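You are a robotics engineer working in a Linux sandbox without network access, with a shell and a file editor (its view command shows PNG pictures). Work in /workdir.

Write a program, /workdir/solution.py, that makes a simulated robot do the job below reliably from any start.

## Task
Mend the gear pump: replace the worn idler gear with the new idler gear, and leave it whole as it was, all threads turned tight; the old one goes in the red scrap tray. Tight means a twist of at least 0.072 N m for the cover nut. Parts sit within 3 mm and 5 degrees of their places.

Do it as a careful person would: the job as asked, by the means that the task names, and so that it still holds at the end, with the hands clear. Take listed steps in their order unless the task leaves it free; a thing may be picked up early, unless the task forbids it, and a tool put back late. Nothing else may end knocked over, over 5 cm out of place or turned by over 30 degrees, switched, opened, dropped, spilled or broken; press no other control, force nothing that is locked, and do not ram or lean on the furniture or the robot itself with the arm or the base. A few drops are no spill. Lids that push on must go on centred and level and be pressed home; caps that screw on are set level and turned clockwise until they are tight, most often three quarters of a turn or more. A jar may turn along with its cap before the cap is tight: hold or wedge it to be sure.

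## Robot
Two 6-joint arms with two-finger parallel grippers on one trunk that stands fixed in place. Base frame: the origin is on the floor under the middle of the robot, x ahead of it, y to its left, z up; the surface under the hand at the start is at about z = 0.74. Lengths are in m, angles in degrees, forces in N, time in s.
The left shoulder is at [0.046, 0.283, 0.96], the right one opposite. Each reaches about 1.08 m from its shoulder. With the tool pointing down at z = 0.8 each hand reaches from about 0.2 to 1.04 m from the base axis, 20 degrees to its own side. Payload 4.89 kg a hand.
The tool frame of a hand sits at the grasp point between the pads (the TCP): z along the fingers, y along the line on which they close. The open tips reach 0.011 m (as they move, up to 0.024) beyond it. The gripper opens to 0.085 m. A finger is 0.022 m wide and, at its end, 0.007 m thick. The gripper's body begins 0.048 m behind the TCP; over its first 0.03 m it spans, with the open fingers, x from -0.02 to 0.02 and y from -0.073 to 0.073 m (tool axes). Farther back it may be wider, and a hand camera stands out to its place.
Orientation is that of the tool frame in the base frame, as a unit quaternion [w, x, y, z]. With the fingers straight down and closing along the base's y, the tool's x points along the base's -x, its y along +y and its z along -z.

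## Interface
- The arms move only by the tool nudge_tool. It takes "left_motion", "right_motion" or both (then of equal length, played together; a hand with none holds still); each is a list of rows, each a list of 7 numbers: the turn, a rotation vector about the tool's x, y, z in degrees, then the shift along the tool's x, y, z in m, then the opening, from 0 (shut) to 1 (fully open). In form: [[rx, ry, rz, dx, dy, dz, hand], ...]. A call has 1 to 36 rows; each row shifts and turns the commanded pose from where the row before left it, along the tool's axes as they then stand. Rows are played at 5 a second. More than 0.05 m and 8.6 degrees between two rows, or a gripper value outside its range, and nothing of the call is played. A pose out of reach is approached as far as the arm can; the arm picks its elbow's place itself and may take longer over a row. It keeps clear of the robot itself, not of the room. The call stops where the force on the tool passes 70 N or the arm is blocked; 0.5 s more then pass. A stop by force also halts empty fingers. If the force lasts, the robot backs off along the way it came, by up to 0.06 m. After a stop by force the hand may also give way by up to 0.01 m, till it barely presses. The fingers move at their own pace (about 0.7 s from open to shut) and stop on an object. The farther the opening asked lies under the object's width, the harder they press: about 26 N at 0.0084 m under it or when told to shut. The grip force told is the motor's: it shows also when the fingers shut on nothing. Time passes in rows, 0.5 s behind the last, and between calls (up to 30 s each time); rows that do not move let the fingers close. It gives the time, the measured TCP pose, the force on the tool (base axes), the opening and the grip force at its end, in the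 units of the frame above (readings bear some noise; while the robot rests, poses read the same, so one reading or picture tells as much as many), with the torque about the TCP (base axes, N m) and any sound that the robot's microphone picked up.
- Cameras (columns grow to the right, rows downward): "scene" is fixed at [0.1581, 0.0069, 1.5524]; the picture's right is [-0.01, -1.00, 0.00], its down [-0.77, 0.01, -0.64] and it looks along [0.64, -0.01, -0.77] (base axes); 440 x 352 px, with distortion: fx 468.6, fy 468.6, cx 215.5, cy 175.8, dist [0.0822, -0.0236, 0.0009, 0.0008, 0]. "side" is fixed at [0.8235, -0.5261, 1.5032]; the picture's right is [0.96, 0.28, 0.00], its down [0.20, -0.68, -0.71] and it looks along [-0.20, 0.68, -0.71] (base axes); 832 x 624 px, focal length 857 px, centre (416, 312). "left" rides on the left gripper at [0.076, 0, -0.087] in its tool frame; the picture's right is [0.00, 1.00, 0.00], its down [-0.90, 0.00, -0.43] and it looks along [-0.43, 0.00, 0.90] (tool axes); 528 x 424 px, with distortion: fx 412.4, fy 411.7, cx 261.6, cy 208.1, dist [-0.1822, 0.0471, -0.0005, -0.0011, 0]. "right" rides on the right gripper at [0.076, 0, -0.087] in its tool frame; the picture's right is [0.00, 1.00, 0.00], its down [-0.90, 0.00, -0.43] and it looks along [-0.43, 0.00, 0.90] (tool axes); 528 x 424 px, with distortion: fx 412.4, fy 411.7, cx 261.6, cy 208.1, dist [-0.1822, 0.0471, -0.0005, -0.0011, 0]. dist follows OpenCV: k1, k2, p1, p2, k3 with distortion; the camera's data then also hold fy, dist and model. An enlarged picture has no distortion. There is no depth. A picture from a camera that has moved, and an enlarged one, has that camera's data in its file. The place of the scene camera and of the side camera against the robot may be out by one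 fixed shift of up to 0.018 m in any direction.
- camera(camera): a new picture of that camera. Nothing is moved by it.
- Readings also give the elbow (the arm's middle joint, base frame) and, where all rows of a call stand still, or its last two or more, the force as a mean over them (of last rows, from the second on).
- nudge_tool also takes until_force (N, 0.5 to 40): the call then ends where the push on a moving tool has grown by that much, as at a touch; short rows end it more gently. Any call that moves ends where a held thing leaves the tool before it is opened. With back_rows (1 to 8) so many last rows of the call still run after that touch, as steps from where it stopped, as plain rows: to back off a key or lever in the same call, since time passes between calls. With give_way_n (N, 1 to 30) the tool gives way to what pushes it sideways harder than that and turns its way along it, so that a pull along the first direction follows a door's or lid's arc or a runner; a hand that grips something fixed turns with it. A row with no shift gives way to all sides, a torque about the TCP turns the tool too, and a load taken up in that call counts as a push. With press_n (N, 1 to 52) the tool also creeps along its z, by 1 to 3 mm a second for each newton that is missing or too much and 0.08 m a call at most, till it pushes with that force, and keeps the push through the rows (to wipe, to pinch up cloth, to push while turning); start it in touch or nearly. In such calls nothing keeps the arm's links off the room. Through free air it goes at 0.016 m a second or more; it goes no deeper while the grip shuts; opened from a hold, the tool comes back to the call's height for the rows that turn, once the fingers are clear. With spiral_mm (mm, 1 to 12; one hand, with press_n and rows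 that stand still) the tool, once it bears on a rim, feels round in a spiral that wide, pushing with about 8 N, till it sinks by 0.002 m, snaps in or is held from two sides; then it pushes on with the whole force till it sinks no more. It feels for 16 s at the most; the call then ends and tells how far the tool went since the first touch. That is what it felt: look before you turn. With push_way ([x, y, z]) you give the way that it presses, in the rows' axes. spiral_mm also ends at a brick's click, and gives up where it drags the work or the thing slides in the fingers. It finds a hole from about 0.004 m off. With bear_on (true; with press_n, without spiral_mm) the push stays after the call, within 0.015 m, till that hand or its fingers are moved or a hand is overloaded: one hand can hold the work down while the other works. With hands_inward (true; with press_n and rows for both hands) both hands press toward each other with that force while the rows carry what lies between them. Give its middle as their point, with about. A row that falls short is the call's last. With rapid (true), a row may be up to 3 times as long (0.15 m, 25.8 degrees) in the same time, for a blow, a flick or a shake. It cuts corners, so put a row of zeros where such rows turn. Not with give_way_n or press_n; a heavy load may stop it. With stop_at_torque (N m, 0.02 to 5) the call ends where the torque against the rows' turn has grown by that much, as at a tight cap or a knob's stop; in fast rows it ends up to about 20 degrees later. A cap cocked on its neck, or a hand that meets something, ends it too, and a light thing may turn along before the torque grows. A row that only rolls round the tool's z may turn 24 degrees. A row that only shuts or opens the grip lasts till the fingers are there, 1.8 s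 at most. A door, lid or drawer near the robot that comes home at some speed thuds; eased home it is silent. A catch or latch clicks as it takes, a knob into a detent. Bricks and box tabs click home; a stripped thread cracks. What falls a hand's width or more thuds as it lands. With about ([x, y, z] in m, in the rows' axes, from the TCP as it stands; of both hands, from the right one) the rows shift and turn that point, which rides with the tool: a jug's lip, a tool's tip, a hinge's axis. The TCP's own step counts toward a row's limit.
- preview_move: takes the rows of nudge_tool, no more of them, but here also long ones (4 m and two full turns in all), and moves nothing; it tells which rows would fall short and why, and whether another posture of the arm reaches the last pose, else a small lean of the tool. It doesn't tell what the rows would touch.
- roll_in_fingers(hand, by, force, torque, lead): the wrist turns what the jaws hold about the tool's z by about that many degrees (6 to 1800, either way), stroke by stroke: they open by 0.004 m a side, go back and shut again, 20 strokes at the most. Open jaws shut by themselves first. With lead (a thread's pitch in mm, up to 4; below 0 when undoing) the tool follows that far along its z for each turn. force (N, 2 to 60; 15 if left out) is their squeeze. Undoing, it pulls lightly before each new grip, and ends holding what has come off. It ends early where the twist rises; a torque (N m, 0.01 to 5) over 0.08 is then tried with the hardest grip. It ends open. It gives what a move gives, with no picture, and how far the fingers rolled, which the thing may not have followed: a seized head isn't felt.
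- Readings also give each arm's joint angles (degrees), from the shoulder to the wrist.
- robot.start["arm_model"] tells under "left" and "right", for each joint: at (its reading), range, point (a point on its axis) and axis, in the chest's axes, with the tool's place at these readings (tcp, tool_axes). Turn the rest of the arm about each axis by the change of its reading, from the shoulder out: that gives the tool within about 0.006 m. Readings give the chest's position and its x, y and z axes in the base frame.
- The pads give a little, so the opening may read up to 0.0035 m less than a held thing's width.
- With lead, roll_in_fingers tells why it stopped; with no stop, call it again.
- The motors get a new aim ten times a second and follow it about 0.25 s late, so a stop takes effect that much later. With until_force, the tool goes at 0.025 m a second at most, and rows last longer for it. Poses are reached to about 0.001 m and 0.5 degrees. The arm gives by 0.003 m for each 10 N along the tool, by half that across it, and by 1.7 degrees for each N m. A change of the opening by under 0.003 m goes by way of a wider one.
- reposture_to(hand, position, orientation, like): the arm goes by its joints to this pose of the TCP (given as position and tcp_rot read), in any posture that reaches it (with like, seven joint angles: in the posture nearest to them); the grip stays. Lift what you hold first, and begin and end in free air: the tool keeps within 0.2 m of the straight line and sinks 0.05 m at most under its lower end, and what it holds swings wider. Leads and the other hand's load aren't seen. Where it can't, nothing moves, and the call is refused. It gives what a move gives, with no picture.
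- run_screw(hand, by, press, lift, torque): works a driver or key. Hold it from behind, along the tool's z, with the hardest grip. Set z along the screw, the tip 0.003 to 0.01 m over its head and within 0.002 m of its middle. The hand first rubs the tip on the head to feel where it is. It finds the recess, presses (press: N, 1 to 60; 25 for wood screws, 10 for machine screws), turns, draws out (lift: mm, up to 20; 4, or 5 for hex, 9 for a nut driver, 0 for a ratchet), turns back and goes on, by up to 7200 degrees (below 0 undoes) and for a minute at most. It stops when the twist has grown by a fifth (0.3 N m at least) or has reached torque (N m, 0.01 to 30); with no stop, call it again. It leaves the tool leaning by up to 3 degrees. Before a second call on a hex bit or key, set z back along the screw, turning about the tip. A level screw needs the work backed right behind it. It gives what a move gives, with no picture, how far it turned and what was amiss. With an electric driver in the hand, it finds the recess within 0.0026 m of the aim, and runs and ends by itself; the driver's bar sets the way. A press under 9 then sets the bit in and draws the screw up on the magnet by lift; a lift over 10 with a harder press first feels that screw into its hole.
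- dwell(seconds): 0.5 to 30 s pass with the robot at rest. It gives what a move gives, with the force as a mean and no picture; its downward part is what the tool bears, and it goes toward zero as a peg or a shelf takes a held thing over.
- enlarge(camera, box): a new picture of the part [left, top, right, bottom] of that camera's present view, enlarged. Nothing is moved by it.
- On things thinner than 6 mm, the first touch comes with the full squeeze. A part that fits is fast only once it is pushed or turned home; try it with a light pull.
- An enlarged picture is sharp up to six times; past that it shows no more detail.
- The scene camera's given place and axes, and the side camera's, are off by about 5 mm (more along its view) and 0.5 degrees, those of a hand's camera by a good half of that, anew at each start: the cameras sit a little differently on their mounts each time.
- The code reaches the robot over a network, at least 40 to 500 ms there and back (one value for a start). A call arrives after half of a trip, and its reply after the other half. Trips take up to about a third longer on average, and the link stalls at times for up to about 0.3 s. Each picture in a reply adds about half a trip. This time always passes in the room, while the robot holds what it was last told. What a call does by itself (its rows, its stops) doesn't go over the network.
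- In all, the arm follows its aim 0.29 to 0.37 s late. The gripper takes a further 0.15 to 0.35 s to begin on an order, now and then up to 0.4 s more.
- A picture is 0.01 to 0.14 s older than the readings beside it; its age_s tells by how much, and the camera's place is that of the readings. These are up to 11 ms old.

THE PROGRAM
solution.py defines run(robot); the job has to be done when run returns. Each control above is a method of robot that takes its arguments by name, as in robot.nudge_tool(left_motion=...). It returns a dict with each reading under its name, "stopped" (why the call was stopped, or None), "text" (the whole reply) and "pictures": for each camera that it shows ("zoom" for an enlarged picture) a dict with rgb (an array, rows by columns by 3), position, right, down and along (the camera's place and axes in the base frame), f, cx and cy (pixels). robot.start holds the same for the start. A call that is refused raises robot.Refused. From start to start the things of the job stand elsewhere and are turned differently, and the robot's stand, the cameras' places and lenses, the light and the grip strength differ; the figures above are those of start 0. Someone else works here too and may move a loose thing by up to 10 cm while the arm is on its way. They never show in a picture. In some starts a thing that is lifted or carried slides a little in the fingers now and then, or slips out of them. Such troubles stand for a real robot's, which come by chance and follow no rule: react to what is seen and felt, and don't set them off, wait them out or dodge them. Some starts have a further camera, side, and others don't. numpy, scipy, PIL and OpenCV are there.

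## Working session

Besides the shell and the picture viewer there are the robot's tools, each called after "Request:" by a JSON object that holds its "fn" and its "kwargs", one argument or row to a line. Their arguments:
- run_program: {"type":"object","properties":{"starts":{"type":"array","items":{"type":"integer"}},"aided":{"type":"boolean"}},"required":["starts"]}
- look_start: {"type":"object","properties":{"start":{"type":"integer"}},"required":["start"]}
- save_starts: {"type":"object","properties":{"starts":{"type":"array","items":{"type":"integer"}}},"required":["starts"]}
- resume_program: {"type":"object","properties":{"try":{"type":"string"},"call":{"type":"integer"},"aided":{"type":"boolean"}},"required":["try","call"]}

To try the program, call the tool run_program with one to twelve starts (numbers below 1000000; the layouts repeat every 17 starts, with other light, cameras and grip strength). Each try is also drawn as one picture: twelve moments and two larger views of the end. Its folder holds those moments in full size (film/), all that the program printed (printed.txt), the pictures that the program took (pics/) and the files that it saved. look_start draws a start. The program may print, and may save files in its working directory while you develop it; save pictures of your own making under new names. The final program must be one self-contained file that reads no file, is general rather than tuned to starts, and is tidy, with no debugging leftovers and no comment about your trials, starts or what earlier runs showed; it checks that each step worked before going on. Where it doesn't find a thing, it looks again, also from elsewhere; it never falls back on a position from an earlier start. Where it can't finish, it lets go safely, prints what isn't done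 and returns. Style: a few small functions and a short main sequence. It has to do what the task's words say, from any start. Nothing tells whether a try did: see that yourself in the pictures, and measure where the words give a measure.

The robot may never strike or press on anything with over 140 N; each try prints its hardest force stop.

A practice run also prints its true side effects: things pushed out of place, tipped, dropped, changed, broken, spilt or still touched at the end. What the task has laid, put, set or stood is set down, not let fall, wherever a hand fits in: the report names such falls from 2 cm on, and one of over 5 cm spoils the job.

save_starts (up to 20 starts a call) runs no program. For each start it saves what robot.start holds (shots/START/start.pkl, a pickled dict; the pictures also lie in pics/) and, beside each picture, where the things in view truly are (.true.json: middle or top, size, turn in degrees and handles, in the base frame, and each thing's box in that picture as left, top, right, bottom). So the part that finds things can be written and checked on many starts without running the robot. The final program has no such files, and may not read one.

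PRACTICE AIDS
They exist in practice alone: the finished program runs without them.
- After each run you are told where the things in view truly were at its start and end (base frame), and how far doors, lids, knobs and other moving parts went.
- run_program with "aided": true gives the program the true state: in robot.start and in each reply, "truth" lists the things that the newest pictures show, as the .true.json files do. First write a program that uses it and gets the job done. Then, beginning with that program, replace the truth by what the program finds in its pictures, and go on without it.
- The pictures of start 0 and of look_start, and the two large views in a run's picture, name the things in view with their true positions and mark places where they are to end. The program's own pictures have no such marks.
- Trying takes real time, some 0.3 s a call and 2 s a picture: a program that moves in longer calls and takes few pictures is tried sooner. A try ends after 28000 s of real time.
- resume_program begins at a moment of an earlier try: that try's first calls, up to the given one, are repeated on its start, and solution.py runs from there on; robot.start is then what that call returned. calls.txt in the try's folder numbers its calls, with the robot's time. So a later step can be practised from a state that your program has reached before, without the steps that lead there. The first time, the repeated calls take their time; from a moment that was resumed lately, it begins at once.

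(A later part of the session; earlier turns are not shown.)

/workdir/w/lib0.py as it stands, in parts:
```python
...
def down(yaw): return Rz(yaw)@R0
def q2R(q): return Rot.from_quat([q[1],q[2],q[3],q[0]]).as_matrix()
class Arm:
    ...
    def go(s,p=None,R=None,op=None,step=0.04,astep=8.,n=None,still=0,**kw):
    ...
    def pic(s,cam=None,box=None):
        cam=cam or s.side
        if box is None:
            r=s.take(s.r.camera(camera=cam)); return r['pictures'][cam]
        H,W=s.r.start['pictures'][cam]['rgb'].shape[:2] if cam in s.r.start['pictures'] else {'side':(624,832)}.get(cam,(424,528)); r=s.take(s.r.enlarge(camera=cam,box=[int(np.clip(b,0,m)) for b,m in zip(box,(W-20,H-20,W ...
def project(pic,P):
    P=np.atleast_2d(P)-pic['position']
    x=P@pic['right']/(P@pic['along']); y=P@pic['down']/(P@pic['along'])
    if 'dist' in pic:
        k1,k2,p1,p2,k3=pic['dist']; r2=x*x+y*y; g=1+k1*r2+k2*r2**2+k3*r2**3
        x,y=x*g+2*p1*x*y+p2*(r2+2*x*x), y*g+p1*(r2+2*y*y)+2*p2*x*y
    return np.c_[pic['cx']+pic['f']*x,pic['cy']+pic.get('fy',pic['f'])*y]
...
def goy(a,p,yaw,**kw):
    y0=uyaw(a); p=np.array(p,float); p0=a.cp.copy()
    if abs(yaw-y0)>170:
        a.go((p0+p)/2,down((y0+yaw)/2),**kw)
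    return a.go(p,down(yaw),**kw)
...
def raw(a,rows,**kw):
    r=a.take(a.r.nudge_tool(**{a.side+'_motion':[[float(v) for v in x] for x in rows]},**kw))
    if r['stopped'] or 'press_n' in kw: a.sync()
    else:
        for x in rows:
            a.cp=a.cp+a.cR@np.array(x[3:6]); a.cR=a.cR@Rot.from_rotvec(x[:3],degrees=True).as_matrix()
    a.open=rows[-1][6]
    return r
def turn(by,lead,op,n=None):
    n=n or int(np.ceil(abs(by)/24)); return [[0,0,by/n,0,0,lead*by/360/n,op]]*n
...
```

```bash
cd /workdir; d=$(ls -d runs/* | tail -1); echo $d; cut -c1-170 $d/printed.txt | grep -v "joints allow" | head -n 45
```

```text
runs/009_start2
[press] t=454.4 p=[0.5801 0.3318 0.8645] yaw=149.7 z=[-2.  1.] F=[-0.25, 2.5, 6.91] Tz=0.02 w=0.0127 ff=27.9  
[stroke0] t=458.4 p=[0.5801 0.332  0.8635] yaw=-150.0 z=[ 1. -2.] F=[0.37, -1.5, 9.37] Tz=-0.02 w=0.0127 ff=27.4  
   truth [([0.58, 0.332, 0.841], 0.0, 0), ([0.556, 0.237, 0.75], -120.0, 0), ([0.591, 0.235, 0.75], -120.0, 0), ([0.625, 0.239, 0.75], -120.0, 0)]
[stroke1] t=467.5 p=[0.5793 0.3316 0.8599] yaw=-150.5 z=[-1. -2.] F=[-0.06, 0.47, 2.91] Tz=0.02 w=0.0127 ff=27.6  
   truth [([0.58, 0.332, 0.84], 60.0, 0), ([0.556, 0.237, 0.75], -120.0, 0), ([0.591, 0.235, 0.75], -120.0, 0), ([0.625, 0.239, 0.75], -120.0, 0)]
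[stroke2] t=475.8 p=[0.5796 0.3317 0.8581] yaw=-150.5 z=[-3. -3.] F=[-1.93, -2.61, 0.11] Tz=-0.03 w=0.0127 ff=28.4  
[stroke3] t=484.2 p=[0.5799 0.3318 0.8566] yaw=-149.9 z=[-2.  1.] F=[-0.09, 0.02, -0.08] Tz=-0.02 w=0.0127 ff=27.9  
[stroke4] t=492.4 p=[0.5793 0.3315 0.8555] yaw=-149.8 z=[-4. -1.] F=[-0.66, 0.39, 0.25] Tz=0.0 w=0.0127 ff=28.3  
   truth [([0.58, 0.332, 0.837], -120.0, 0), ([0.556, 0.237, 0.75], -120.0, 0), ([0.591, 0.235, 0.75], -120.0, 0), ([0.625, 0.239, 0.75], -120.0, 0)]
[step0] t=499.3 p=[0.5797 0.3324 0.8556] yaw=135.0 z=[-2.  1.] F=[ 0.6  0.5 -0.7] Tz=-0.01 w=0.0127 ff=27.9  
[step1] t=500.7 p=[0.5798 0.3325 0.8556] yaw=120.0 z=[-1.  3.] F=[ 0.3 -0.6  0.7] Tz=0.06 w=0.0127 ff=27.6  
[step2] t=502.1 p=[0.5799 0.3325 0.8555] yaw=105.0 z=[-2.  1.] F=[0.  0.1 0. ] Tz=0.0 w=0.0127 ff=28.0  
[step3] t=503.6 p=[0.5801 0.3326 0.8555] yaw=90.0 z=[ 0. -0.] F=[-0.1  0.4 -0.1] Tz=-0.02 w=0.0127 ff=27.8  
[step4] t=505.0 p=[0.5801 0.3323 0.8552] yaw=75.0 z=[2. 1.] F=[-0.2 -0.6  1.7] Tz=0.02 w=0.0127 ff=27.1  
[step5] t=506.4 p=[0.5802 0.3323 0.8551] yaw=59.9 z=[3. 2.] F=[0.4 3.3 2.5] Tz=0.0 w=0.0127 ff=28.3  
[step6] t=507.9 p=[0.5802 0.3322 0.8551] yaw=44.9 z=[ 4. -0.] F=[ 2.2  4.1 -0.4] Tz=0.0 w=0.0127 ff=27.7  
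[step7] t=509.3 p=[0.5803 0.3321 0.8551] yaw=30.1 z=[2. 1.] F=[2.6 2.6 0.3] Tz=-0.01 w=0.0127 ff=28.0  
[step8] t=510.7 p=[0.5803 0.332  0.855 ] yaw=15.2 z=[ 6. -1.] F=[ 4.5  1.  -0.4] Tz=0.03 w=0.0127 ff=27.6  
[step9] t=512.1 p=[0.5803 0.3318 0.855 ] yaw=-0.1 z=[6. 2.] F=[ 4.6  0.4 -0.3] Tz=0.02 w=0.0127 ff=27.8  
[step10] t=513.6 p=[0.5803 0.3318 0.8549] yaw=-14.9 z=[ 6. -3.] F=[ 4.8  1.  -0.5] Tz=0.01 w=0.0127 ff=27.5  
[step11] t=515.0 p=[0.5803 0.3317 0.8548] yaw=-30.1 z=[ 5. -3.] F=[ 2.5 -2.1  0.2] Tz=-0.01 w=0.0127 ff=27.8  
[step12] t=516.4 p=[0.5802 0.3316 0.8548] yaw=-44.9 z=[ 3. -3.] F=[ 1.8 -1.   0.1] Tz=0.01 w=0.0127 ff=27.9  
[step13] t=517.9 p=[0.5801 0.3316 0.8547] yaw=-59.9 z=[ 2. -4.] F=[ 4.2 -0.9  0.5] Tz=-0.03 w=0.0127 ff=27.5  
[step14] t=519.3 p=[0.5801 0.3316 0.8547] yaw=-74.9 z=[-0. -7.] F=[-0.1 -0.5  0.5] Tz=0.0 w=0.0127 ff=28.0  
[step15] t=520.7 p=[0.5799 0.3315 0.8546] yaw=-90.0 z=[ 1. -4.] F=[ 0.   1.2 -0.3] Tz=-0.02 w=0.0127 ff=27.4  
[step16] t=523.0 p=[0.5799 0.3315 0.8546] yaw=-104.8 z=[-2. -4.] F=[-0.2  0.5  0. ] Tz=-0.04 w=0.0127 ff=27.8  
[step17] t=525.4 p=[0.5798 0.3316 0.8545] yaw=-119.7 z=[-2. -4.] F=[-0.6 -1.  -1.7] Tz=-0.03 w=0.0127 ff=27.7  
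[step18] t=526.8 p=[0.5798 0.3316 0.8545] yaw=-134.7 z=[-3. -3.] F=[-1.1  0.2 -2.5] Tz=0.01 w=0.0127 ff=27.8  
[step19] t=528.2 p=[0.5799 0.3317 0.8547] yaw=-150.0 z=[-4. -1.] F=[-0.4  0.  -2.9] Tz=0.0 w=0.0127 ff=28.2  
[step20] t=534.7 p=[0.5792 0.3327 0.8571] yaw=135.0 z=[-4.  2.] F=[-2.4  2.9 -0.1] Tz=0.04 w=0.0127 ff=27.6  
[step21] t=536.1 p=[0.5793 0.3329 0.8571] yaw=119.9 z=[0. 4.] F=[ 3.   1.9 -0.2] Tz=-0.01 w=0.0127 ff=28.3  
[step22] t=537.5 p=[0.5795 0.333  0.8571] yaw=105.1 z=[1. 4.] F=[ 2.5  3.5 -0.8] Tz=0.05 w=0.0127 ff=28.1  
[step23] t=538.9 p=[0.5798 0.3329 0.8571] yaw=90.3 z=[4. 1.] F=[2.5 2.9 0. ] Tz=0.19 w=0.0133 ff=27.8  
[0.07, 0.08, 0.12]
   truth [([0.58, 0.332, 0.836], -118.0, 0), ([0.556, 0.237, 0.75], -120.0, 0), ([0.591, 0.235, 0.75], -120.0, 0), ([0.625, 0.239, 0.75], -120.0, 0)]
[fine0] t=543.4 p=[0.5799 0.3329 0.8571] yaw=86.2 z=[ 1. -1.] F=[1.6 3.1 0.1] Tz=0.25 w=0.0133 ff=28.2  
[0.11, 0.06]
[fine1] t=546.6 p=[0.5799 0.3327 0.8572] yaw=82.5 z=[4. 1.] F=[ 3.1  2.7 -0.1] Tz=0.31 w=0.0137 ff=27.7  
[0.16, 0.17]
[fine2] t=549.9 p=[0.5798 0.3325 0.8573] yaw=78.2 z=[ 7. -2.] F=[ 5.5  0.  -0.5] Tz=0.25 w=0.014 ff=27.7  
[0.15, 0.12]
[fine3] t=553.1 p=[0.5799 0.3325 0.8575] yaw=74.4 z=[ 2. -3.] F=[4.3 2.1 0.5] Tz=0.2 w=0.014 ff=27.8  
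[0.11, 0.15]
[fine4] t=556.4 p=[0.5801 0.3323 0.8579] yaw=70.4 z=[ 5. -4.] F=[ 3.4 -1.4  0.7] Tz=0.18 w=0.0143 ff=27.6  
[0.16, 0.11]
```

```bash
cd /workdir; cat > w/e8.py <<'EOF'
def run(robot):
    a=Arm(robot,'left'); a.open=0.3
    P=np.array([0.62,0.362,0.90])
    def e(tag): print(tag,'t',a.last['time_s'],'meas-cmd',((a.p-a.cp)*1000).round(1),np.degrees(Rot.from_matrix(a.R@a.cR.T).as_rotvec()).round(1),'j',a.last['left_joint angles'])
    a.go(P,down(0)); e('go')
    for i in range(3): a.go(); e('still')
    for i in range(8): a.go(a.cp+[0.0003,0,0]); e('x+.3')
    for i in range(8): a.go(a.cp+[0,0.0003,0]); e('y+.3')
    for i in range(6): a.go(a.cp-[0,0.0003,0]); e('y-.3')
    for i in range(3):
        a.go(P+[0,0,0.01]); e('up'); a.go(P,step=0.002); e('down')
    for i in range(2):
        raw(a,turn(150,0,0.3)); e('cw'); raw(a,turn(-150,0,0.3)); e('ccw')
    p=a.pic(); print('cam in tool',a.R.T@(p['position']-a.p), a.R.T@p['along'])
    raw(a,turn(120,0,0.3)); p=a.pic(); print('cam in tool',a.R.T@(p['position']-a.p), a.R.T@p['along'])
    r=robot.preview_move(left_motion=[[0,0,0,0,0,-0.05,1],[0,0,0,0.9,0,0,1]]); print(r)
EOF
cat w/lib0.py w/e8.py > solution.py; python3 - <<'EOF'
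exec(open('w/lib0.py').read())
for i in range(8):
    s=pickle.load(open(f'shots/{i}/start.pkl','rb'))
    for k in ('left','right'):
        p=s['pictures'][k]; R=q2R(s[k+'_tcp_rot'])
        print(i,k,(R.T@(p['position']-s[k+'_position'])*1000).round(1),R.T@p['along'],p['rgb'].shape,p['f'],p['cx'],p['cy'],p.get('dist'))
EOF
```

```text
0 left [ 77.4  -0.4 -86.7] [-0.4308  0.0002  0.9025] (424, 528, 3) 412.4 261.6 208.1 [-0.1822  0.0471 -0.0005 -0.0011  0.    ]
0 right [ 75.9   1.  -86.3] [-0.4313  0.0008  0.9022] (424, 528, 3) 412.4 261.6 208.1 [-0.1822  0.0471 -0.0005 -0.0011  0.    ]
1 left [ 77.5   0.3 -86.6] [-0.4313 -0.0014  0.9022] (424, 528, 3) 412.4 261.6 208.1 [-0.1822  0.0471 -0.0005 -0.0011  0.    ]
1 right [ 76.    1.1 -86. ] [-0.4311 -0.0013  0.9023] (424, 528, 3) 412.4 261.6 208.1 [-0.1822  0.0471 -0.0005 -0.0011  0.    ]
2 left [ 75.3   0.3 -86.2] [-0.4301 -0.0002  0.9028] (424, 528, 3) 412.4 261.6 208.1 [-0.1822  0.0471 -0.0005 -0.0011  0.    ]
2 right [ 76.6  -1.1 -86.2] [-0.4301  0.0001  0.9028] (424, 528, 3) 412.4 261.6 208.1 [-0.1822  0.0471 -0.0005 -0.0011  0.    ]
3 left [ 77.3  -0.1 -86.8] [-0.4313  0.0002  0.9022] (424, 528, 3) 412.4 261.6 208.1 [-0.1822  0.0471 -0.0005 -0.0011  0.    ]
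3 right [ 76.1   0.8 -86.4] [-0.4315 -0.0007  0.9021] (424, 528, 3) 412.4 261.6 208.1 [-0.1822  0.0471 -0.0005 -0.0011  0.    ]
4 left [ 76.6  -0.5 -86.9] [-0.4295 -0.0005  0.9031] (424, 528, 3) 412.4 261.6 208.1 [-0.1822  0.0471 -0.0005 -0.0011  0.    ]
4 right [ 76.8   0.3 -86.2] [-0.4297 -0.0002  0.903 ] (424, 528, 3) 412.4 261.6 208.1 [-0.1822  0.0471 -0.0005 -0.0011  0.    ]
5 left [ 76.3  -0.4 -86.8] [-0.431   0.0001  0.9024] (424, 528, 3) 412.4 261.6 208.1 [-0.1822  0.0471 -0.0005 -0.0011  0.    ]
5 right [ 76.9   0.5 -86.3] [-0.4313  0.0009  0.9022] (424, 528, 3) 412.4 261.6 208.1 [-0.1822  0.0471 -0.0005 -0.0011  0.    ]
6 left [ 76.4  -1.  -86.2] [-0.4296  0.0009  0.903 ] (424, 528, 3) 412.4 261.6 208.1 [-0.1822  0.0471 -0.0005 -0.0011  0.    ]
6 right [ 77.3   1.1 -85.9] [-0.4298  0.0011  0.903 ] (424, 528, 3) 412.4 261.6 208.1 [-0.1822  0.0471 -0.0005 -0.0011  0.    ]
7 left [ 75.3  -0.5 -86.3] [-0.4307  0.0001  0.9025] (424, 528, 3) 412.4 261.6 208.1 [-0.1822  0.0471 -0.0005 -0.0011  0.    ]
7 right [ 77.1  -0.8 -85.9] [-0.4297  0.0001  0.903 ] (424, 528, 3) 412.4 261.6 208.1 [-0.1822  0.0471 -0.0005 -0.0011  0.    ]
```

Request:
{"fn": "run_program", "kwargs": {
  "starts": [2]
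}}

```text
start 2: the program ran to its end; ended at 49 s after 40 calls; force stops 0; side effects: none; picture: runs/010_start2/film.png
truly, at the start (base frame, m): new idler gear middle [0.643, 0.511, 0.79], turned -10.0 degrees; pump cover middle [0.62, 0.362, 0.827], turned 0.0 degrees; cover nut middle [0.58, 0.332, 0.836], turned 0.0 degrees; cover nut middle [0.58, 0.392, 0.836], turned 0.0 degrees; cover nut middle [0.66, 0.332, 0.836], turned 0.0 degrees; cover nut middle [0.66, 0.392, 0.836], turned 0.0 degrees; scrap top [0.463, 0.351, 0.744], turned -4.0 degrees; red scrap tray middle [0.463, 0.351, 0.755], turned -4.0 degrees; leaflet middle [0.655, 0.666, 0.873], turned 4.0 degrees; gear block middle [0.702, 0.5, 0.758], turned -10.0 degrees
truly, at the end (base frame, m): new idler gear middle [0.643, 0.511, 0.79], turned -10.0 degrees; pump cover middle [0.62, 0.362, 0.827], turned 0.0 degrees; cover nut middle [0.58, 0.332, 0.836], turned 0.0 degrees; cover nut middle [0.58, 0.392, 0.836], turned 0.0 degrees; cover nut middle [0.66, 0.332, 0.836], turned 0.0 degrees; cover nut middle [0.66, 0.392, 0.836], turned 0.0 degrees; scrap top [0.463, 0.351, 0.744], turned -4.0 degrees; gear block middle [0.702, 0.5, 0.758], turned -10.0 degrees; red scrap tray middle [0.463, 0.351, 0.755], turned -4.0 degrees; leaflet middle [0.655, 0.666, 0.873], turned 4.0 degrees
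0, 107.3, 124.6, 90.0, -7.9]
y+.3 t 18.7 meas-cmd [-0.1 -0.5  0. ] [0.  0.1 0. ] j [-7.9, 17.4, 0.0, 107.3, 124.6, 90.0, -7.9]
y+.3 t 19.7 meas-cmd [0.2 0.3 0.1] [0.  0.1 0. ] j [-8.0, 17.5, 0.0, 107.2, 124.6, 90.0, -8.0]
y+.3 t 20.7 meas-cmd [ 0.1 -0.3  0.2] [0.  0.1 0. ] j [-8.0, 17.5, 0.0, 107.2, 124.6, 90.0, -8.0]
y+.3 t 21.8 meas-cmd [ 0.1 -0.5  0.1] [0.  0.1 0. ] j [-8.0, 17.5, 0.0, 107.2, 124.6, 90.0, -8.0]
y-.3 t 22.8 meas-cmd [ 0.1 -0.2  0.2] [0.  0.1 0. ] j [-8.0, 17.5, 0.0, 107.2, 124.6, 90.0, -8.0]
y-.3 t 23.8 meas-cmd [ 0.1 -0.1 -1. ] [0.  0.1 0. ] j [-8.0, 17.5, 0.0, 107.3, 124.7, 90.0, -8.0]
y-.3 t 24.8 meas-cmd [ 0.1  0.2 -0.9] [0.  0.1 0. ] j [-8.0, 17.5, 0.0, 107.3, 124.7, 90.0, -8.0]
y-.3 t 25.8 meas-cmd [-0.4 -0.4 -0.9] [0.  0.1 0. ] j [-7.9, 17.5, 0.0, 107.4, 124.7, 90.0, -7.9]
y-.3 t 26.9 meas-cmd [-0.4 -0.1 -1. ] [0.  0.1 0. ] j [-7.9, 17.5, 0.0, 107.4, 124.7, 90.0, -7.9]
y-.3 t 27.9 meas-cmd [-0.4  0.1 -0.1] [0.  0.1 0. ] j [-7.9, 17.4, 0.0, 107.3, 124.6, 90.0, -7.9]
up t 28.9 meas-cmd [-0.4  0.2 -0.4] [0.  0.1 0. ] j [-7.9, 16.4, 0.0, 107.1, 123.3, 90.0, -7.9]
down t 30.9 meas-cmd [-0.2  0.7 -0.6] [0.  0.1 0. ] j [-7.9, 17.2, 0.0, 107.7, 124.8, 90.0, -7.9]
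up t 31.9 meas-cmd [ 0.3 -0.4 -1. ] [0.  0.1 0. ] j [-7.8, 16.5, 0.0, 107.0, 123.4, 90.0, -7.8]
down t 33.9 meas-cmd [ 0.1 -0.5 -1.6] [0.  0.1 0. ] j [-7.8, 17.3, 0.0, 107.7, 124.9, 90.0, -7.8]
up t 35.0 meas-cmd [ 0.1 -0.6 -1. ] [0.  0.1 0. ] j [-7.8, 16.5, 0.0, 107.0, 123.4, 90.0, -7.8]
down t 37.0 meas-cmd [-0.3 -0.4 -1. ] [0.  0.1 0. ] j [-7.8, 17.2, 0.0, 107.8, 124.8, 90.0, -7.8]
cw t 39.2 meas-cmd [ 0.   0.1 -1. ] [ 0.2  0.2 -0.1] j [-7.8, 17.2, 0.0, 107.8, 125.0, 90.2, -157.8]
ccw t 41.5 meas-cmd [-0.1  0.1 -0.9] [0.  0.  0.2] j [-7.9, 17.2, 0.0, 107.8, 125.0, 90.0, -7.7]
cw t 43.7 meas-cmd [ 0.2 -0.3 -1.4] [0.1 0.1 0.1] j [-7.8, 17.3, 0.0, 107.6, 124.8, 90.1, -157.6]
ccw t 46.0 meas-cmd [ 0.2 -0.5 -1.2] [-0.  -0.2  0. ] j [-7.8, 17.2, 0.0, 107.9, 125.3, 90.0, -7.8]
cam in tool [ 0.0756  0.0002 -0.0867] [-0.4288 -0.0001  0.9034]
cam in tool [ 0.0769  0.0008 -0.0865] [-0.4312  0.0011  0.9023]
{'stopped': None, 'text': 'left hand would fall short: row 2 (row 2: joint 3 at its end (1 is at the shoulder); short by 0.397 m and 0.0 degrees; no clear posture reaches the last pose from here)', 'left hand would fall short': 'row 2 (row 2: joint 3 at its end (1 is at the shoulder); short by 0.397 m and 0.0 degrees; no clear posture reaches the last pose from here)', 'pictures': {}}
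```

```bash
cd /workdir; d=$(ls -d runs/* | tail -1); echo $d; cut -c1-100 $d/printed.txt | head -n 30
```

```text
runs/010_start2
go t 2.4 meas-cmd [-0.1 -1.1 -1.9] [0.1 0.3 0. ] j [-7.7, 17.4, 0.0, 107.6, 124.7, 90.1, -7.7]
still t 3.4 meas-cmd [-0.1 -0.8 -1.9] [0.  0.1 0. ] j [-7.8, 17.3, 0.0, 107.7, 124.9, 90.0, -7.8]
still t 4.4 meas-cmd [-0.1 -0.8 -1.9] [0.  0.1 0. ] j [-7.8, 17.3, 0.0, 107.7, 124.9, 90.0, -7.8]
still t 5.4 meas-cmd [-0.1 -0.8 -1.9] [0.  0.1 0. ] j [-7.8, 17.3, 0.0, 107.7, 124.9, 90.0, -7.8]
x+.3 t 6.5 meas-cmd [-0.3 -0.9 -0.7] [0.  0.1 0. ] j [-7.8, 17.2, 0.0, 107.7, 124.8, 90.0, -7.8]
x+.3 t 7.5 meas-cmd [-0.5 -0.9 -0.7] [0.  0.1 0. ] j [-7.8, 17.2, 0.0, 107.7, 124.8, 90.0, -7.8]
x+.3 t 8.5 meas-cmd [-0.1 -1.2 -0.8] [0.  0.1 0. ] j [-7.7, 17.4, 0.0, 107.5, 124.7, 90.0, -7.7]
x+.3 t 9.5 meas-cmd [ 0.1 -0.5 -0.9] [0.  0.1 0. ] j [-7.8, 17.4, 0.0, 107.5, 124.7, 90.0, -7.8]
x+.3 t 10.6 meas-cmd [-0.2 -0.5 -0.9] [0.  0.1 0. ] j [-7.8, 17.4, 0.0, 107.5, 124.7, 90.0, -7.8]
x+.3 t 11.6 meas-cmd [-0.5 -0.5 -0.9] [0.  0.1 0. ] j [-7.8, 17.4, 0.0, 107.5, 124.7, 90.0, -7.8]
x+.3 t 12.6 meas-cmd [-0.8 -0.5 -0.9] [0.  0.1 0. ] j [-7.8, 17.4, 0.0, 107.5, 124.7, 90.0, -7.8]
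x+.3 t 13.6 meas-cmd [-0.6  0.5 -0.6] [0.  0.1 0. ] j [-7.9, 17.4, 0.0, 107.4, 124.7, 90.0, -7.9]
y+.3 t 14.6 meas-cmd [ 0.4 -0.4 -0.9] [0.  0.1 0. ] j [-7.8, 17.6, 0.0, 107.2, 124.7, 90.0, -7.8]
y+.3 t 15.7 meas-cmd [ 0.4 -0.7 -0.9] [0.  0.1 0. ] j [-7.8, 17.6, 0.0, 107.2, 124.7, 90.0, -7.8]
y+.3 t 16.7 meas-cmd [-0.6 -0.3 -0.9] [0.  0.1 0. ] j [-7.9, 17.4, 0.0, 107.4, 124.7, 90.0, -7.9]
y+.3 t 17.7 meas-cmd [-0.2 -0.2  0. ] [0.  0.1 0. ] j [-7.9, 17.4, 0.0, 107.3, 124.6, 90.0, -7.9]
y+.3 t 18.7 meas-cmd [-0.1 -0.5  0. ] [0.  0.1 0. ] j [-7.9, 17.4, 0.0, 107.3, 124.6, 90.0, -7.9]
y+.3 t 19.7 meas-cmd [0.2 0.3 0.1] [0.  0.1 0. ] j [-8.0, 17.5, 0.0, 107.2, 124.6, 90.0, -8.0]
y+.3 t 20.7 meas-cmd [ 0.1 -0.3  0.2] [0.  0.1 0. ] j [-8.0, 17.5, 0.0, 107.2, 124.6, 90.0, -8.0]
y+.3 t 21.8 meas-cmd [ 0.1 -0.5  0.1] [0.  0.1 0. ] j [-8.0, 17.5, 0.0, 107.2, 124.6, 90.0, -8.0]
y-.3 t 22.8 meas-cmd [ 0.1 -0.2  0.2] [0.  0.1 0. ] j [-8.0, 17.5, 0.0, 107.2, 124.6, 90.0, -8.0]
y-.3 t 23.8 meas-cmd [ 0.1 -0.1 -1. ] [0.  0.1 0. ] j [-8.0, 17.5, 0.0, 107.3, 124.7, 90.0, -8.0]
y-.3 t 24.8 meas-cmd [ 0.1  0.2 -0.9] [0.  0.1 0. ] j [-8.0, 17.5, 0.0, 107.3, 124.7, 90.0, -8.0]
y-.3 t 25.8 meas-cmd [-0.4 -0.4 -0.9] [0.  0.1 0. ] j [-7.9, 17.5, 0.0, 107.4, 124.7, 90.0, -7.9]
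y-.3 t 26.9 meas-cmd [-0.4 -0.1 -1. ] [0.  0.1 0. ] j [-7.9, 17.5, 0.0, 107.4, 124.7, 90.0, -7.9]
y-.3 t 27.9 meas-cmd [-0.4  0.1 -0.1] [0.  0.1 0. ] j [-7.9, 17.4, 0.0, 107.3, 124.6, 90.0, -7.9]
up t 28.9 meas-cmd [-0.4  0.2 -0.4] [0.  0.1 0. ] j [-7.9, 16.4, 0.0, 107.1, 123.3, 90.0, -7.9]
down t 30.9 meas-cmd [-0.2  0.7 -0.6] [0.  0.1 0. ] j [-7.9, 17.2, 0.0, 107.7, 124.8, 90.0, -7.9]
up t 31.9 meas-cmd [ 0.3 -0.4 -1. ] [0.  0.1 0. ] j [-7.8, 16.5, 0.0, 107.0, 123.4, 90.0, -7.8]
down t 33.9 meas-cmd [ 0.1 -0.5 -1.6] [0.  0.1 0. ] j [-7.8, 17.3, 0.0, 107.7, 124.9, 90.0, -7.8]
```

```bash
cd /workdir; df -h . | tail -1; cat > w/e9.py <<'EOF'
def run(robot):
    a=Arm(robot,'left'); a.open=1
    P=np.array([0.62,0.362,0.90]); rec=[]
    def e(tag): p=a.pic(); rec.append(dict(tag=tag,cp=a.cp.copy(),cR=a.cR.copy(),p=a.p.copy(),R=a.R.copy(),pic=p,j=a.last['left_joint angles']))
    a.go(P,down(0),still=2); e('go')
    for i in range(7): a.go(a.cp+[0.0003,0,0]); e('x')
    for i in range(7): a.go(a.cp+[0,0.0003,0]); e('y')
    for i in range(4): a.go(a.cp-[0,0.0003,0]); e('-y')
    for y in (-150,-90,-30,30,90,150):
        goy(a,P,y,still=1); e('yaw')
    for y,t in ((120,15),(0,15),(-120,15),(0,-15)):
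        goy(a,P,y); R=down(y)@Rot.from_euler('y',t,degrees=True).as_matrix()
        a.go(P-[0,0,0.075]-R[:,2]*0.10,R,still=1); e('tilt')
    pickle.dump(rec,open('rec.pkl','wb'))
EOF
cat w/lib0.py w/e9.py > solution.py
```

```text
/dev/vda        252G  1.5G   80G   2% /
```

Request:
{"fn": "run_program", "kwargs": {
  "starts": [2]
}}

```text
start 2: the program ran to its end; ended at 66 s after 62 calls; force stops 0; side effects: none; picture: runs/011_start2/film.png
truly, at the start (base frame, m): new idler gear middle [0.643, 0.511, 0.79], turned -10.0 degrees; pump cover middle [0.62, 0.362, 0.827], turned 0.0 degrees; cover nut middle [0.58, 0.332, 0.836], turned 0.0 degrees; cover nut middle [0.58, 0.392, 0.836], turned 0.0 degrees; cover nut middle [0.66, 0.332, 0.836], turned 0.0 degrees; cover nut middle [0.66, 0.392, 0.836], turned 0.0 degrees; scrap top [0.463, 0.351, 0.744], turned -4.0 degrees; red scrap tray middle [0.463, 0.351, 0.755], turned -4.0 degrees; leaflet middle [0.655, 0.666, 0.873], turned 4.0 degrees; gear block middle [0.702, 0.5, 0.758], turned -10.0 degrees
truly, at the end (base frame, m): new idler gear middle [0.643, 0.511, 0.79], turned -10.0 degrees; pump cover middle [0.62, 0.362, 0.827], turned 0.0 degrees; cover nut middle [0.58, 0.332, 0.836], turned 0.0 degrees; cover nut middle [0.58, 0.392, 0.836], turned 0.0 degrees; cover nut middle [0.66, 0.332, 0.836], turned 0.0 degrees; cover nut middle [0.66, 0.392, 0.836], turned 0.0 degrees; scrap top [0.463, 0.351, 0.744], turned -4.0 degrees; red scrap tray middle [0.463, 0.351, 0.755], turned -4.0 degrees; gear block middle [0.702, 0.5, 0.758], turned -10.0 degrees; leaflet middle [0.655, 0.666, 0.873], turned 4.0 degrees
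```

```bash
cd /workdir; d=$(ls -d runs/* | tail -1); echo $d; python3 - <<EOF
exec(open('w/lib0.py').read())
rec=pickle.load(open('$d/rec.pkl','rb'))
def top(pic,C,z,size=0.11,res=0.0002):
    g=np.arange(-size/2,size/2,res); X,Y=np.meshgrid(g,g)
    u=project(pic,np.c_[X.ravel()+C[0],Y.ravel()+C[1],0*X.ravel()+z]).astype(np.float32).reshape(X.shape+(2,))
    return cv2.remap(pic['rgb'],u[...,0],u[...,1],cv2.INTER_CUBIC).astype(np.float32).mean(2)
r0=rec[0]; t0=top(r0['pic'],[0.62,0.362],0.826); W=cv2.createHanningWindow(t0.shape,cv2.CV_32F)
for r in rec[:19]:
    p=dict(r0['pic']); p['rgb']=r['pic']['rgb']; t=top(p,[0.62,0.362],0.826)
    w=np.eye(2,3,dtype=np.float32); _,w=cv2.findTransformECC(t0,t,w,cv2.MOTION_TRANSLATION)
    print(r['tag'],'cmd',((r['cp']-r0['cp'])*1e3).round(1),'tcp',((r['p']-r0['p'])*1e3).round(1),'cam',((r['pic']['position']-r0['pic']['position'])*1e3).round(1),'img',(-w[:,2]*0.2).round(2),'dalong',((r['pic']['along']-r0['pic']['along'])*1e3).round(1))
for r in rec[19:]:
    print(r['tag'],'cam in tool',(r['R'].T@(r['pic']['position']-r['p'])*1e3).round(1),(r['R'].T@r['pic']['along']),'tcp-cmd',((r['p']-r['cp'])*1e3).round(1))
EOF
```

```text
runs/011_start2
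go cmd [0. 0. 0.] tcp [0. 0. 0.] cam [0. 0. 0.] img [-0.  0.] dalong [0. 0. 0.]
x cmd [0.3 0.  0. ] tcp [0.1 0.1 1.2] cam [-0.2  0.1  1.1] img [0.3  0.16] dalong [-0.2  0.3 -0.2]
x cmd [0.6 0.  0. ] tcp [0.1 0.2 1.2] cam [-0.2  0.1  1.1] img [0.3  0.16] dalong [-0.2  0.3 -0.2]
x cmd [0.9 0.  0. ] tcp [0.9 0.  0.3] cam [ 0.6 -0.2  0.3] img [ 0.68 -0.28] dalong [-0.1  0.1 -0.1]
x cmd [1.2 0.  0. ] tcp [0.8 0.1 0.4] cam [ 0.6 -0.2  0.3] img [ 0.66 -0.25] dalong [-0.1  0.1 -0.1]
x cmd [1.5 0.  0. ] tcp [1.1 0.3 1.2] cam [0.8 0.4 0.9] img [1.33 0.51] dalong [0.1 0.2 0. ]
x cmd [1.8 0.  0. ] tcp [ 1.9 -0.1  1.1] cam [ 1.7 -0.1  1.1] img [ 2.13 -0.07] dalong [-0.1  0.1 -0.2]
x cmd [2.1 0.  0. ] tcp [ 2.  -0.2  1.1] cam [ 1.7 -0.1  1.1] img [ 2.16 -0.04] dalong [ 0.   0.1 -0.1]
y cmd [2.1 0.3 0. ] tcp [2.6 0.9 1.2] cam [2.2 1.  1. ] img [2.6  0.81] dalong [-0.4  0.  -0.2]
y cmd [2.1 0.6 0. ] tcp [1.4 1.1 1.3] cam [1.1 1.3 0.9] img [1.76 1.25] dalong [ 0.   0.2 -0.1]
y cmd [2.1 0.9 0. ] tcp [1.4 1.2 1.3] cam [1.1 1.3 0.9] img [1.71 1.26] dalong [-0.2  0.3 -0.2]
y cmd [2.1 1.2 0. ] tcp [1.8 2.2 1.2] cam [1.7 2.1 0.9] img [2.19 2.1 ] dalong [ 0.   0.1 -0.1]
y cmd [2.1 1.5 0. ] tcp [1.8 2.2 1.2] cam [1.7 2.1 0.9] img [2.17 2.07] dalong [ 0.   0.1 -0.1]
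y cmd [2.1 1.8 0. ] tcp [2.3 3.  1. ] cam [2.4 2.9 1. ] img [2.67 2.94] dalong [-0.4 -0.2 -0.2]
y cmd [2.1 2.1 0. ] tcp [2.3 3.1 1. ] cam [2.4 2.9 1. ] img [2.65 2.94] dalong [-0.3 -0.1 -0.2]
-y cmd [2.1 1.8 0. ] tcp [1.9 2.1 1.2] cam [1.8 2.2 1. ] img [2.16 2.06] dalong [-0.1  0.1 -0.1]
-y cmd [2.1 1.5 0. ] tcp [1.7 2.1 2.2] cam [2.1 2.2 2. ] img [2.47 2.15] dalong [-0.2  0.1 -0.2]
-y cmd [2.1 1.2 0. ] tcp [1.7 2.1 2.2] cam [2.1 2.2 1.9] img [2.48 2.14] dalong [-0.2  0.1 -0.2]
-y cmd [2.1 0.9 0. ] tcp [1.4 1.1 2.1] cam [1.2 1.3 2.1] img [2.   1.32] dalong [ 0.   0.1 -0.1]
yaw cam in tool [ 77.5   0.1 -86.5] [-0.4307  0.0019  0.9025] tcp-cmd [-0.3  0.  -0.6]
yaw cam in tool [ 76.6   0.9 -86.7] [-0.4307  0.0002  0.9025] tcp-cmd [ 0.2 -0.3 -0.7]
yaw cam in tool [ 75.7   0.5 -86.5] [-0.4295  0.0003  0.9031] tcp-cmd [-0.2 -0.1  0.2]
yaw cam in tool [ 75.3  -0.3 -86.2] [-0.4299  0.0004  0.9029] tcp-cmd [-0.2 -0.2  0.1]
yaw cam in tool [ 76.3  -1.1 -86.7] [-0.4296  0.0015  0.903 ] tcp-cmd [-0.2  0.2 -1. ]
yaw cam in tool [ 76.9  -0.5 -86.7] [-0.4296 -0.0003  0.903 ] tcp-cmd [-0.2  0.  -0.4]
tilt cam in tool [ 76.4  -1.  -86.5] [-0.43    0.0004  0.9029] tcp-cmd [-0.2 -0.5  0.4]
tilt cam in tool [ 75.1  -0.1 -86.8] [-0.4303  0.      0.9026] tcp-cmd [ 1.3 -0.5 -0.2]
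tilt cam in tool [ 76.8   1.  -86.3] [-0.4297 -0.0012  0.903 ] tcp-cmd [-0.7 -0.2 -0.5]
tilt cam in tool [ 75.7   0.4 -86.5] [-0.4307 -0.0001  0.9025] tcp-cmd [ 0.8 -0.3 -0.5]
```

```bash
cd /workdir; cat > w/view.py <<'EOF'
exec(open('w/lib0.py').read())
import json
from PIL import Image
def load(path):
    d=json.load(open(path[:-4]+'.json')); d={k:(np.array(v) if isinstance(v,list) else v) for k,v in d.items()}
    d['rgb']=np.array(Image.open(path).convert('RGB')); return d
def topv(pic,C,z,size=0.11,res=0.0002,grid=0.01):
    g=np.arange(-size/2,size/2,res); X,Y=np.meshgrid(g,-g)
    u=project(pic,np.c_[X.ravel()+C[0],Y.ravel()+C[1],0*X.ravel()+z]).astype(np.float32).reshape(X.shape+(2,))
    im=cv2.remap(pic['rgb'],u[...,0],u[...,1],cv2.INTER_CUBIC)
    if grid:
        for k in np.arange(-20,21)*grid:
            i=int(round((k+size/2)/res))
            for l in np.arange(-20,21)*grid:
                j=int(round((l+size/2)/res))
                if 0<=i<len(g) and 0<=j<len(g): cv2.circle(im,(i,j),1,(255,0,255) if k and l else (255,255,0),-1)
    return im
def show(ims,n,name='w/m.png'):
    ims=list(ims); h=max(i.shape[0] for i in ims); w=max(i.shape[1] for i in ims)
    ims=[np.pad(i,((0,h-i.shape[0]),(0,w-i.shape[1]),(0,0))) for i in ims]
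    while len(ims)%n: ims.append(ims[0]*0)
    Image.fromarray(np.vstack([np.hstack(ims[k:k+n]) for k in range(0,len(ims),n)])).save(name)
EOF
python3 - <<'EOF'
exec(open('w/view.py').read())
rec=pickle.load(open('runs/011_start2/rec.pkl','rb'))
show([rec[i]['pic']['rgb'] for i in (25,26,28)]+[topv(rec[i]['pic'],[0.62,0.362],z,0.176,1/3000) for i,z in ((20,0.748),(23,0.748),(28,0.826))],3)
EOF
```

```text
(no output)
```

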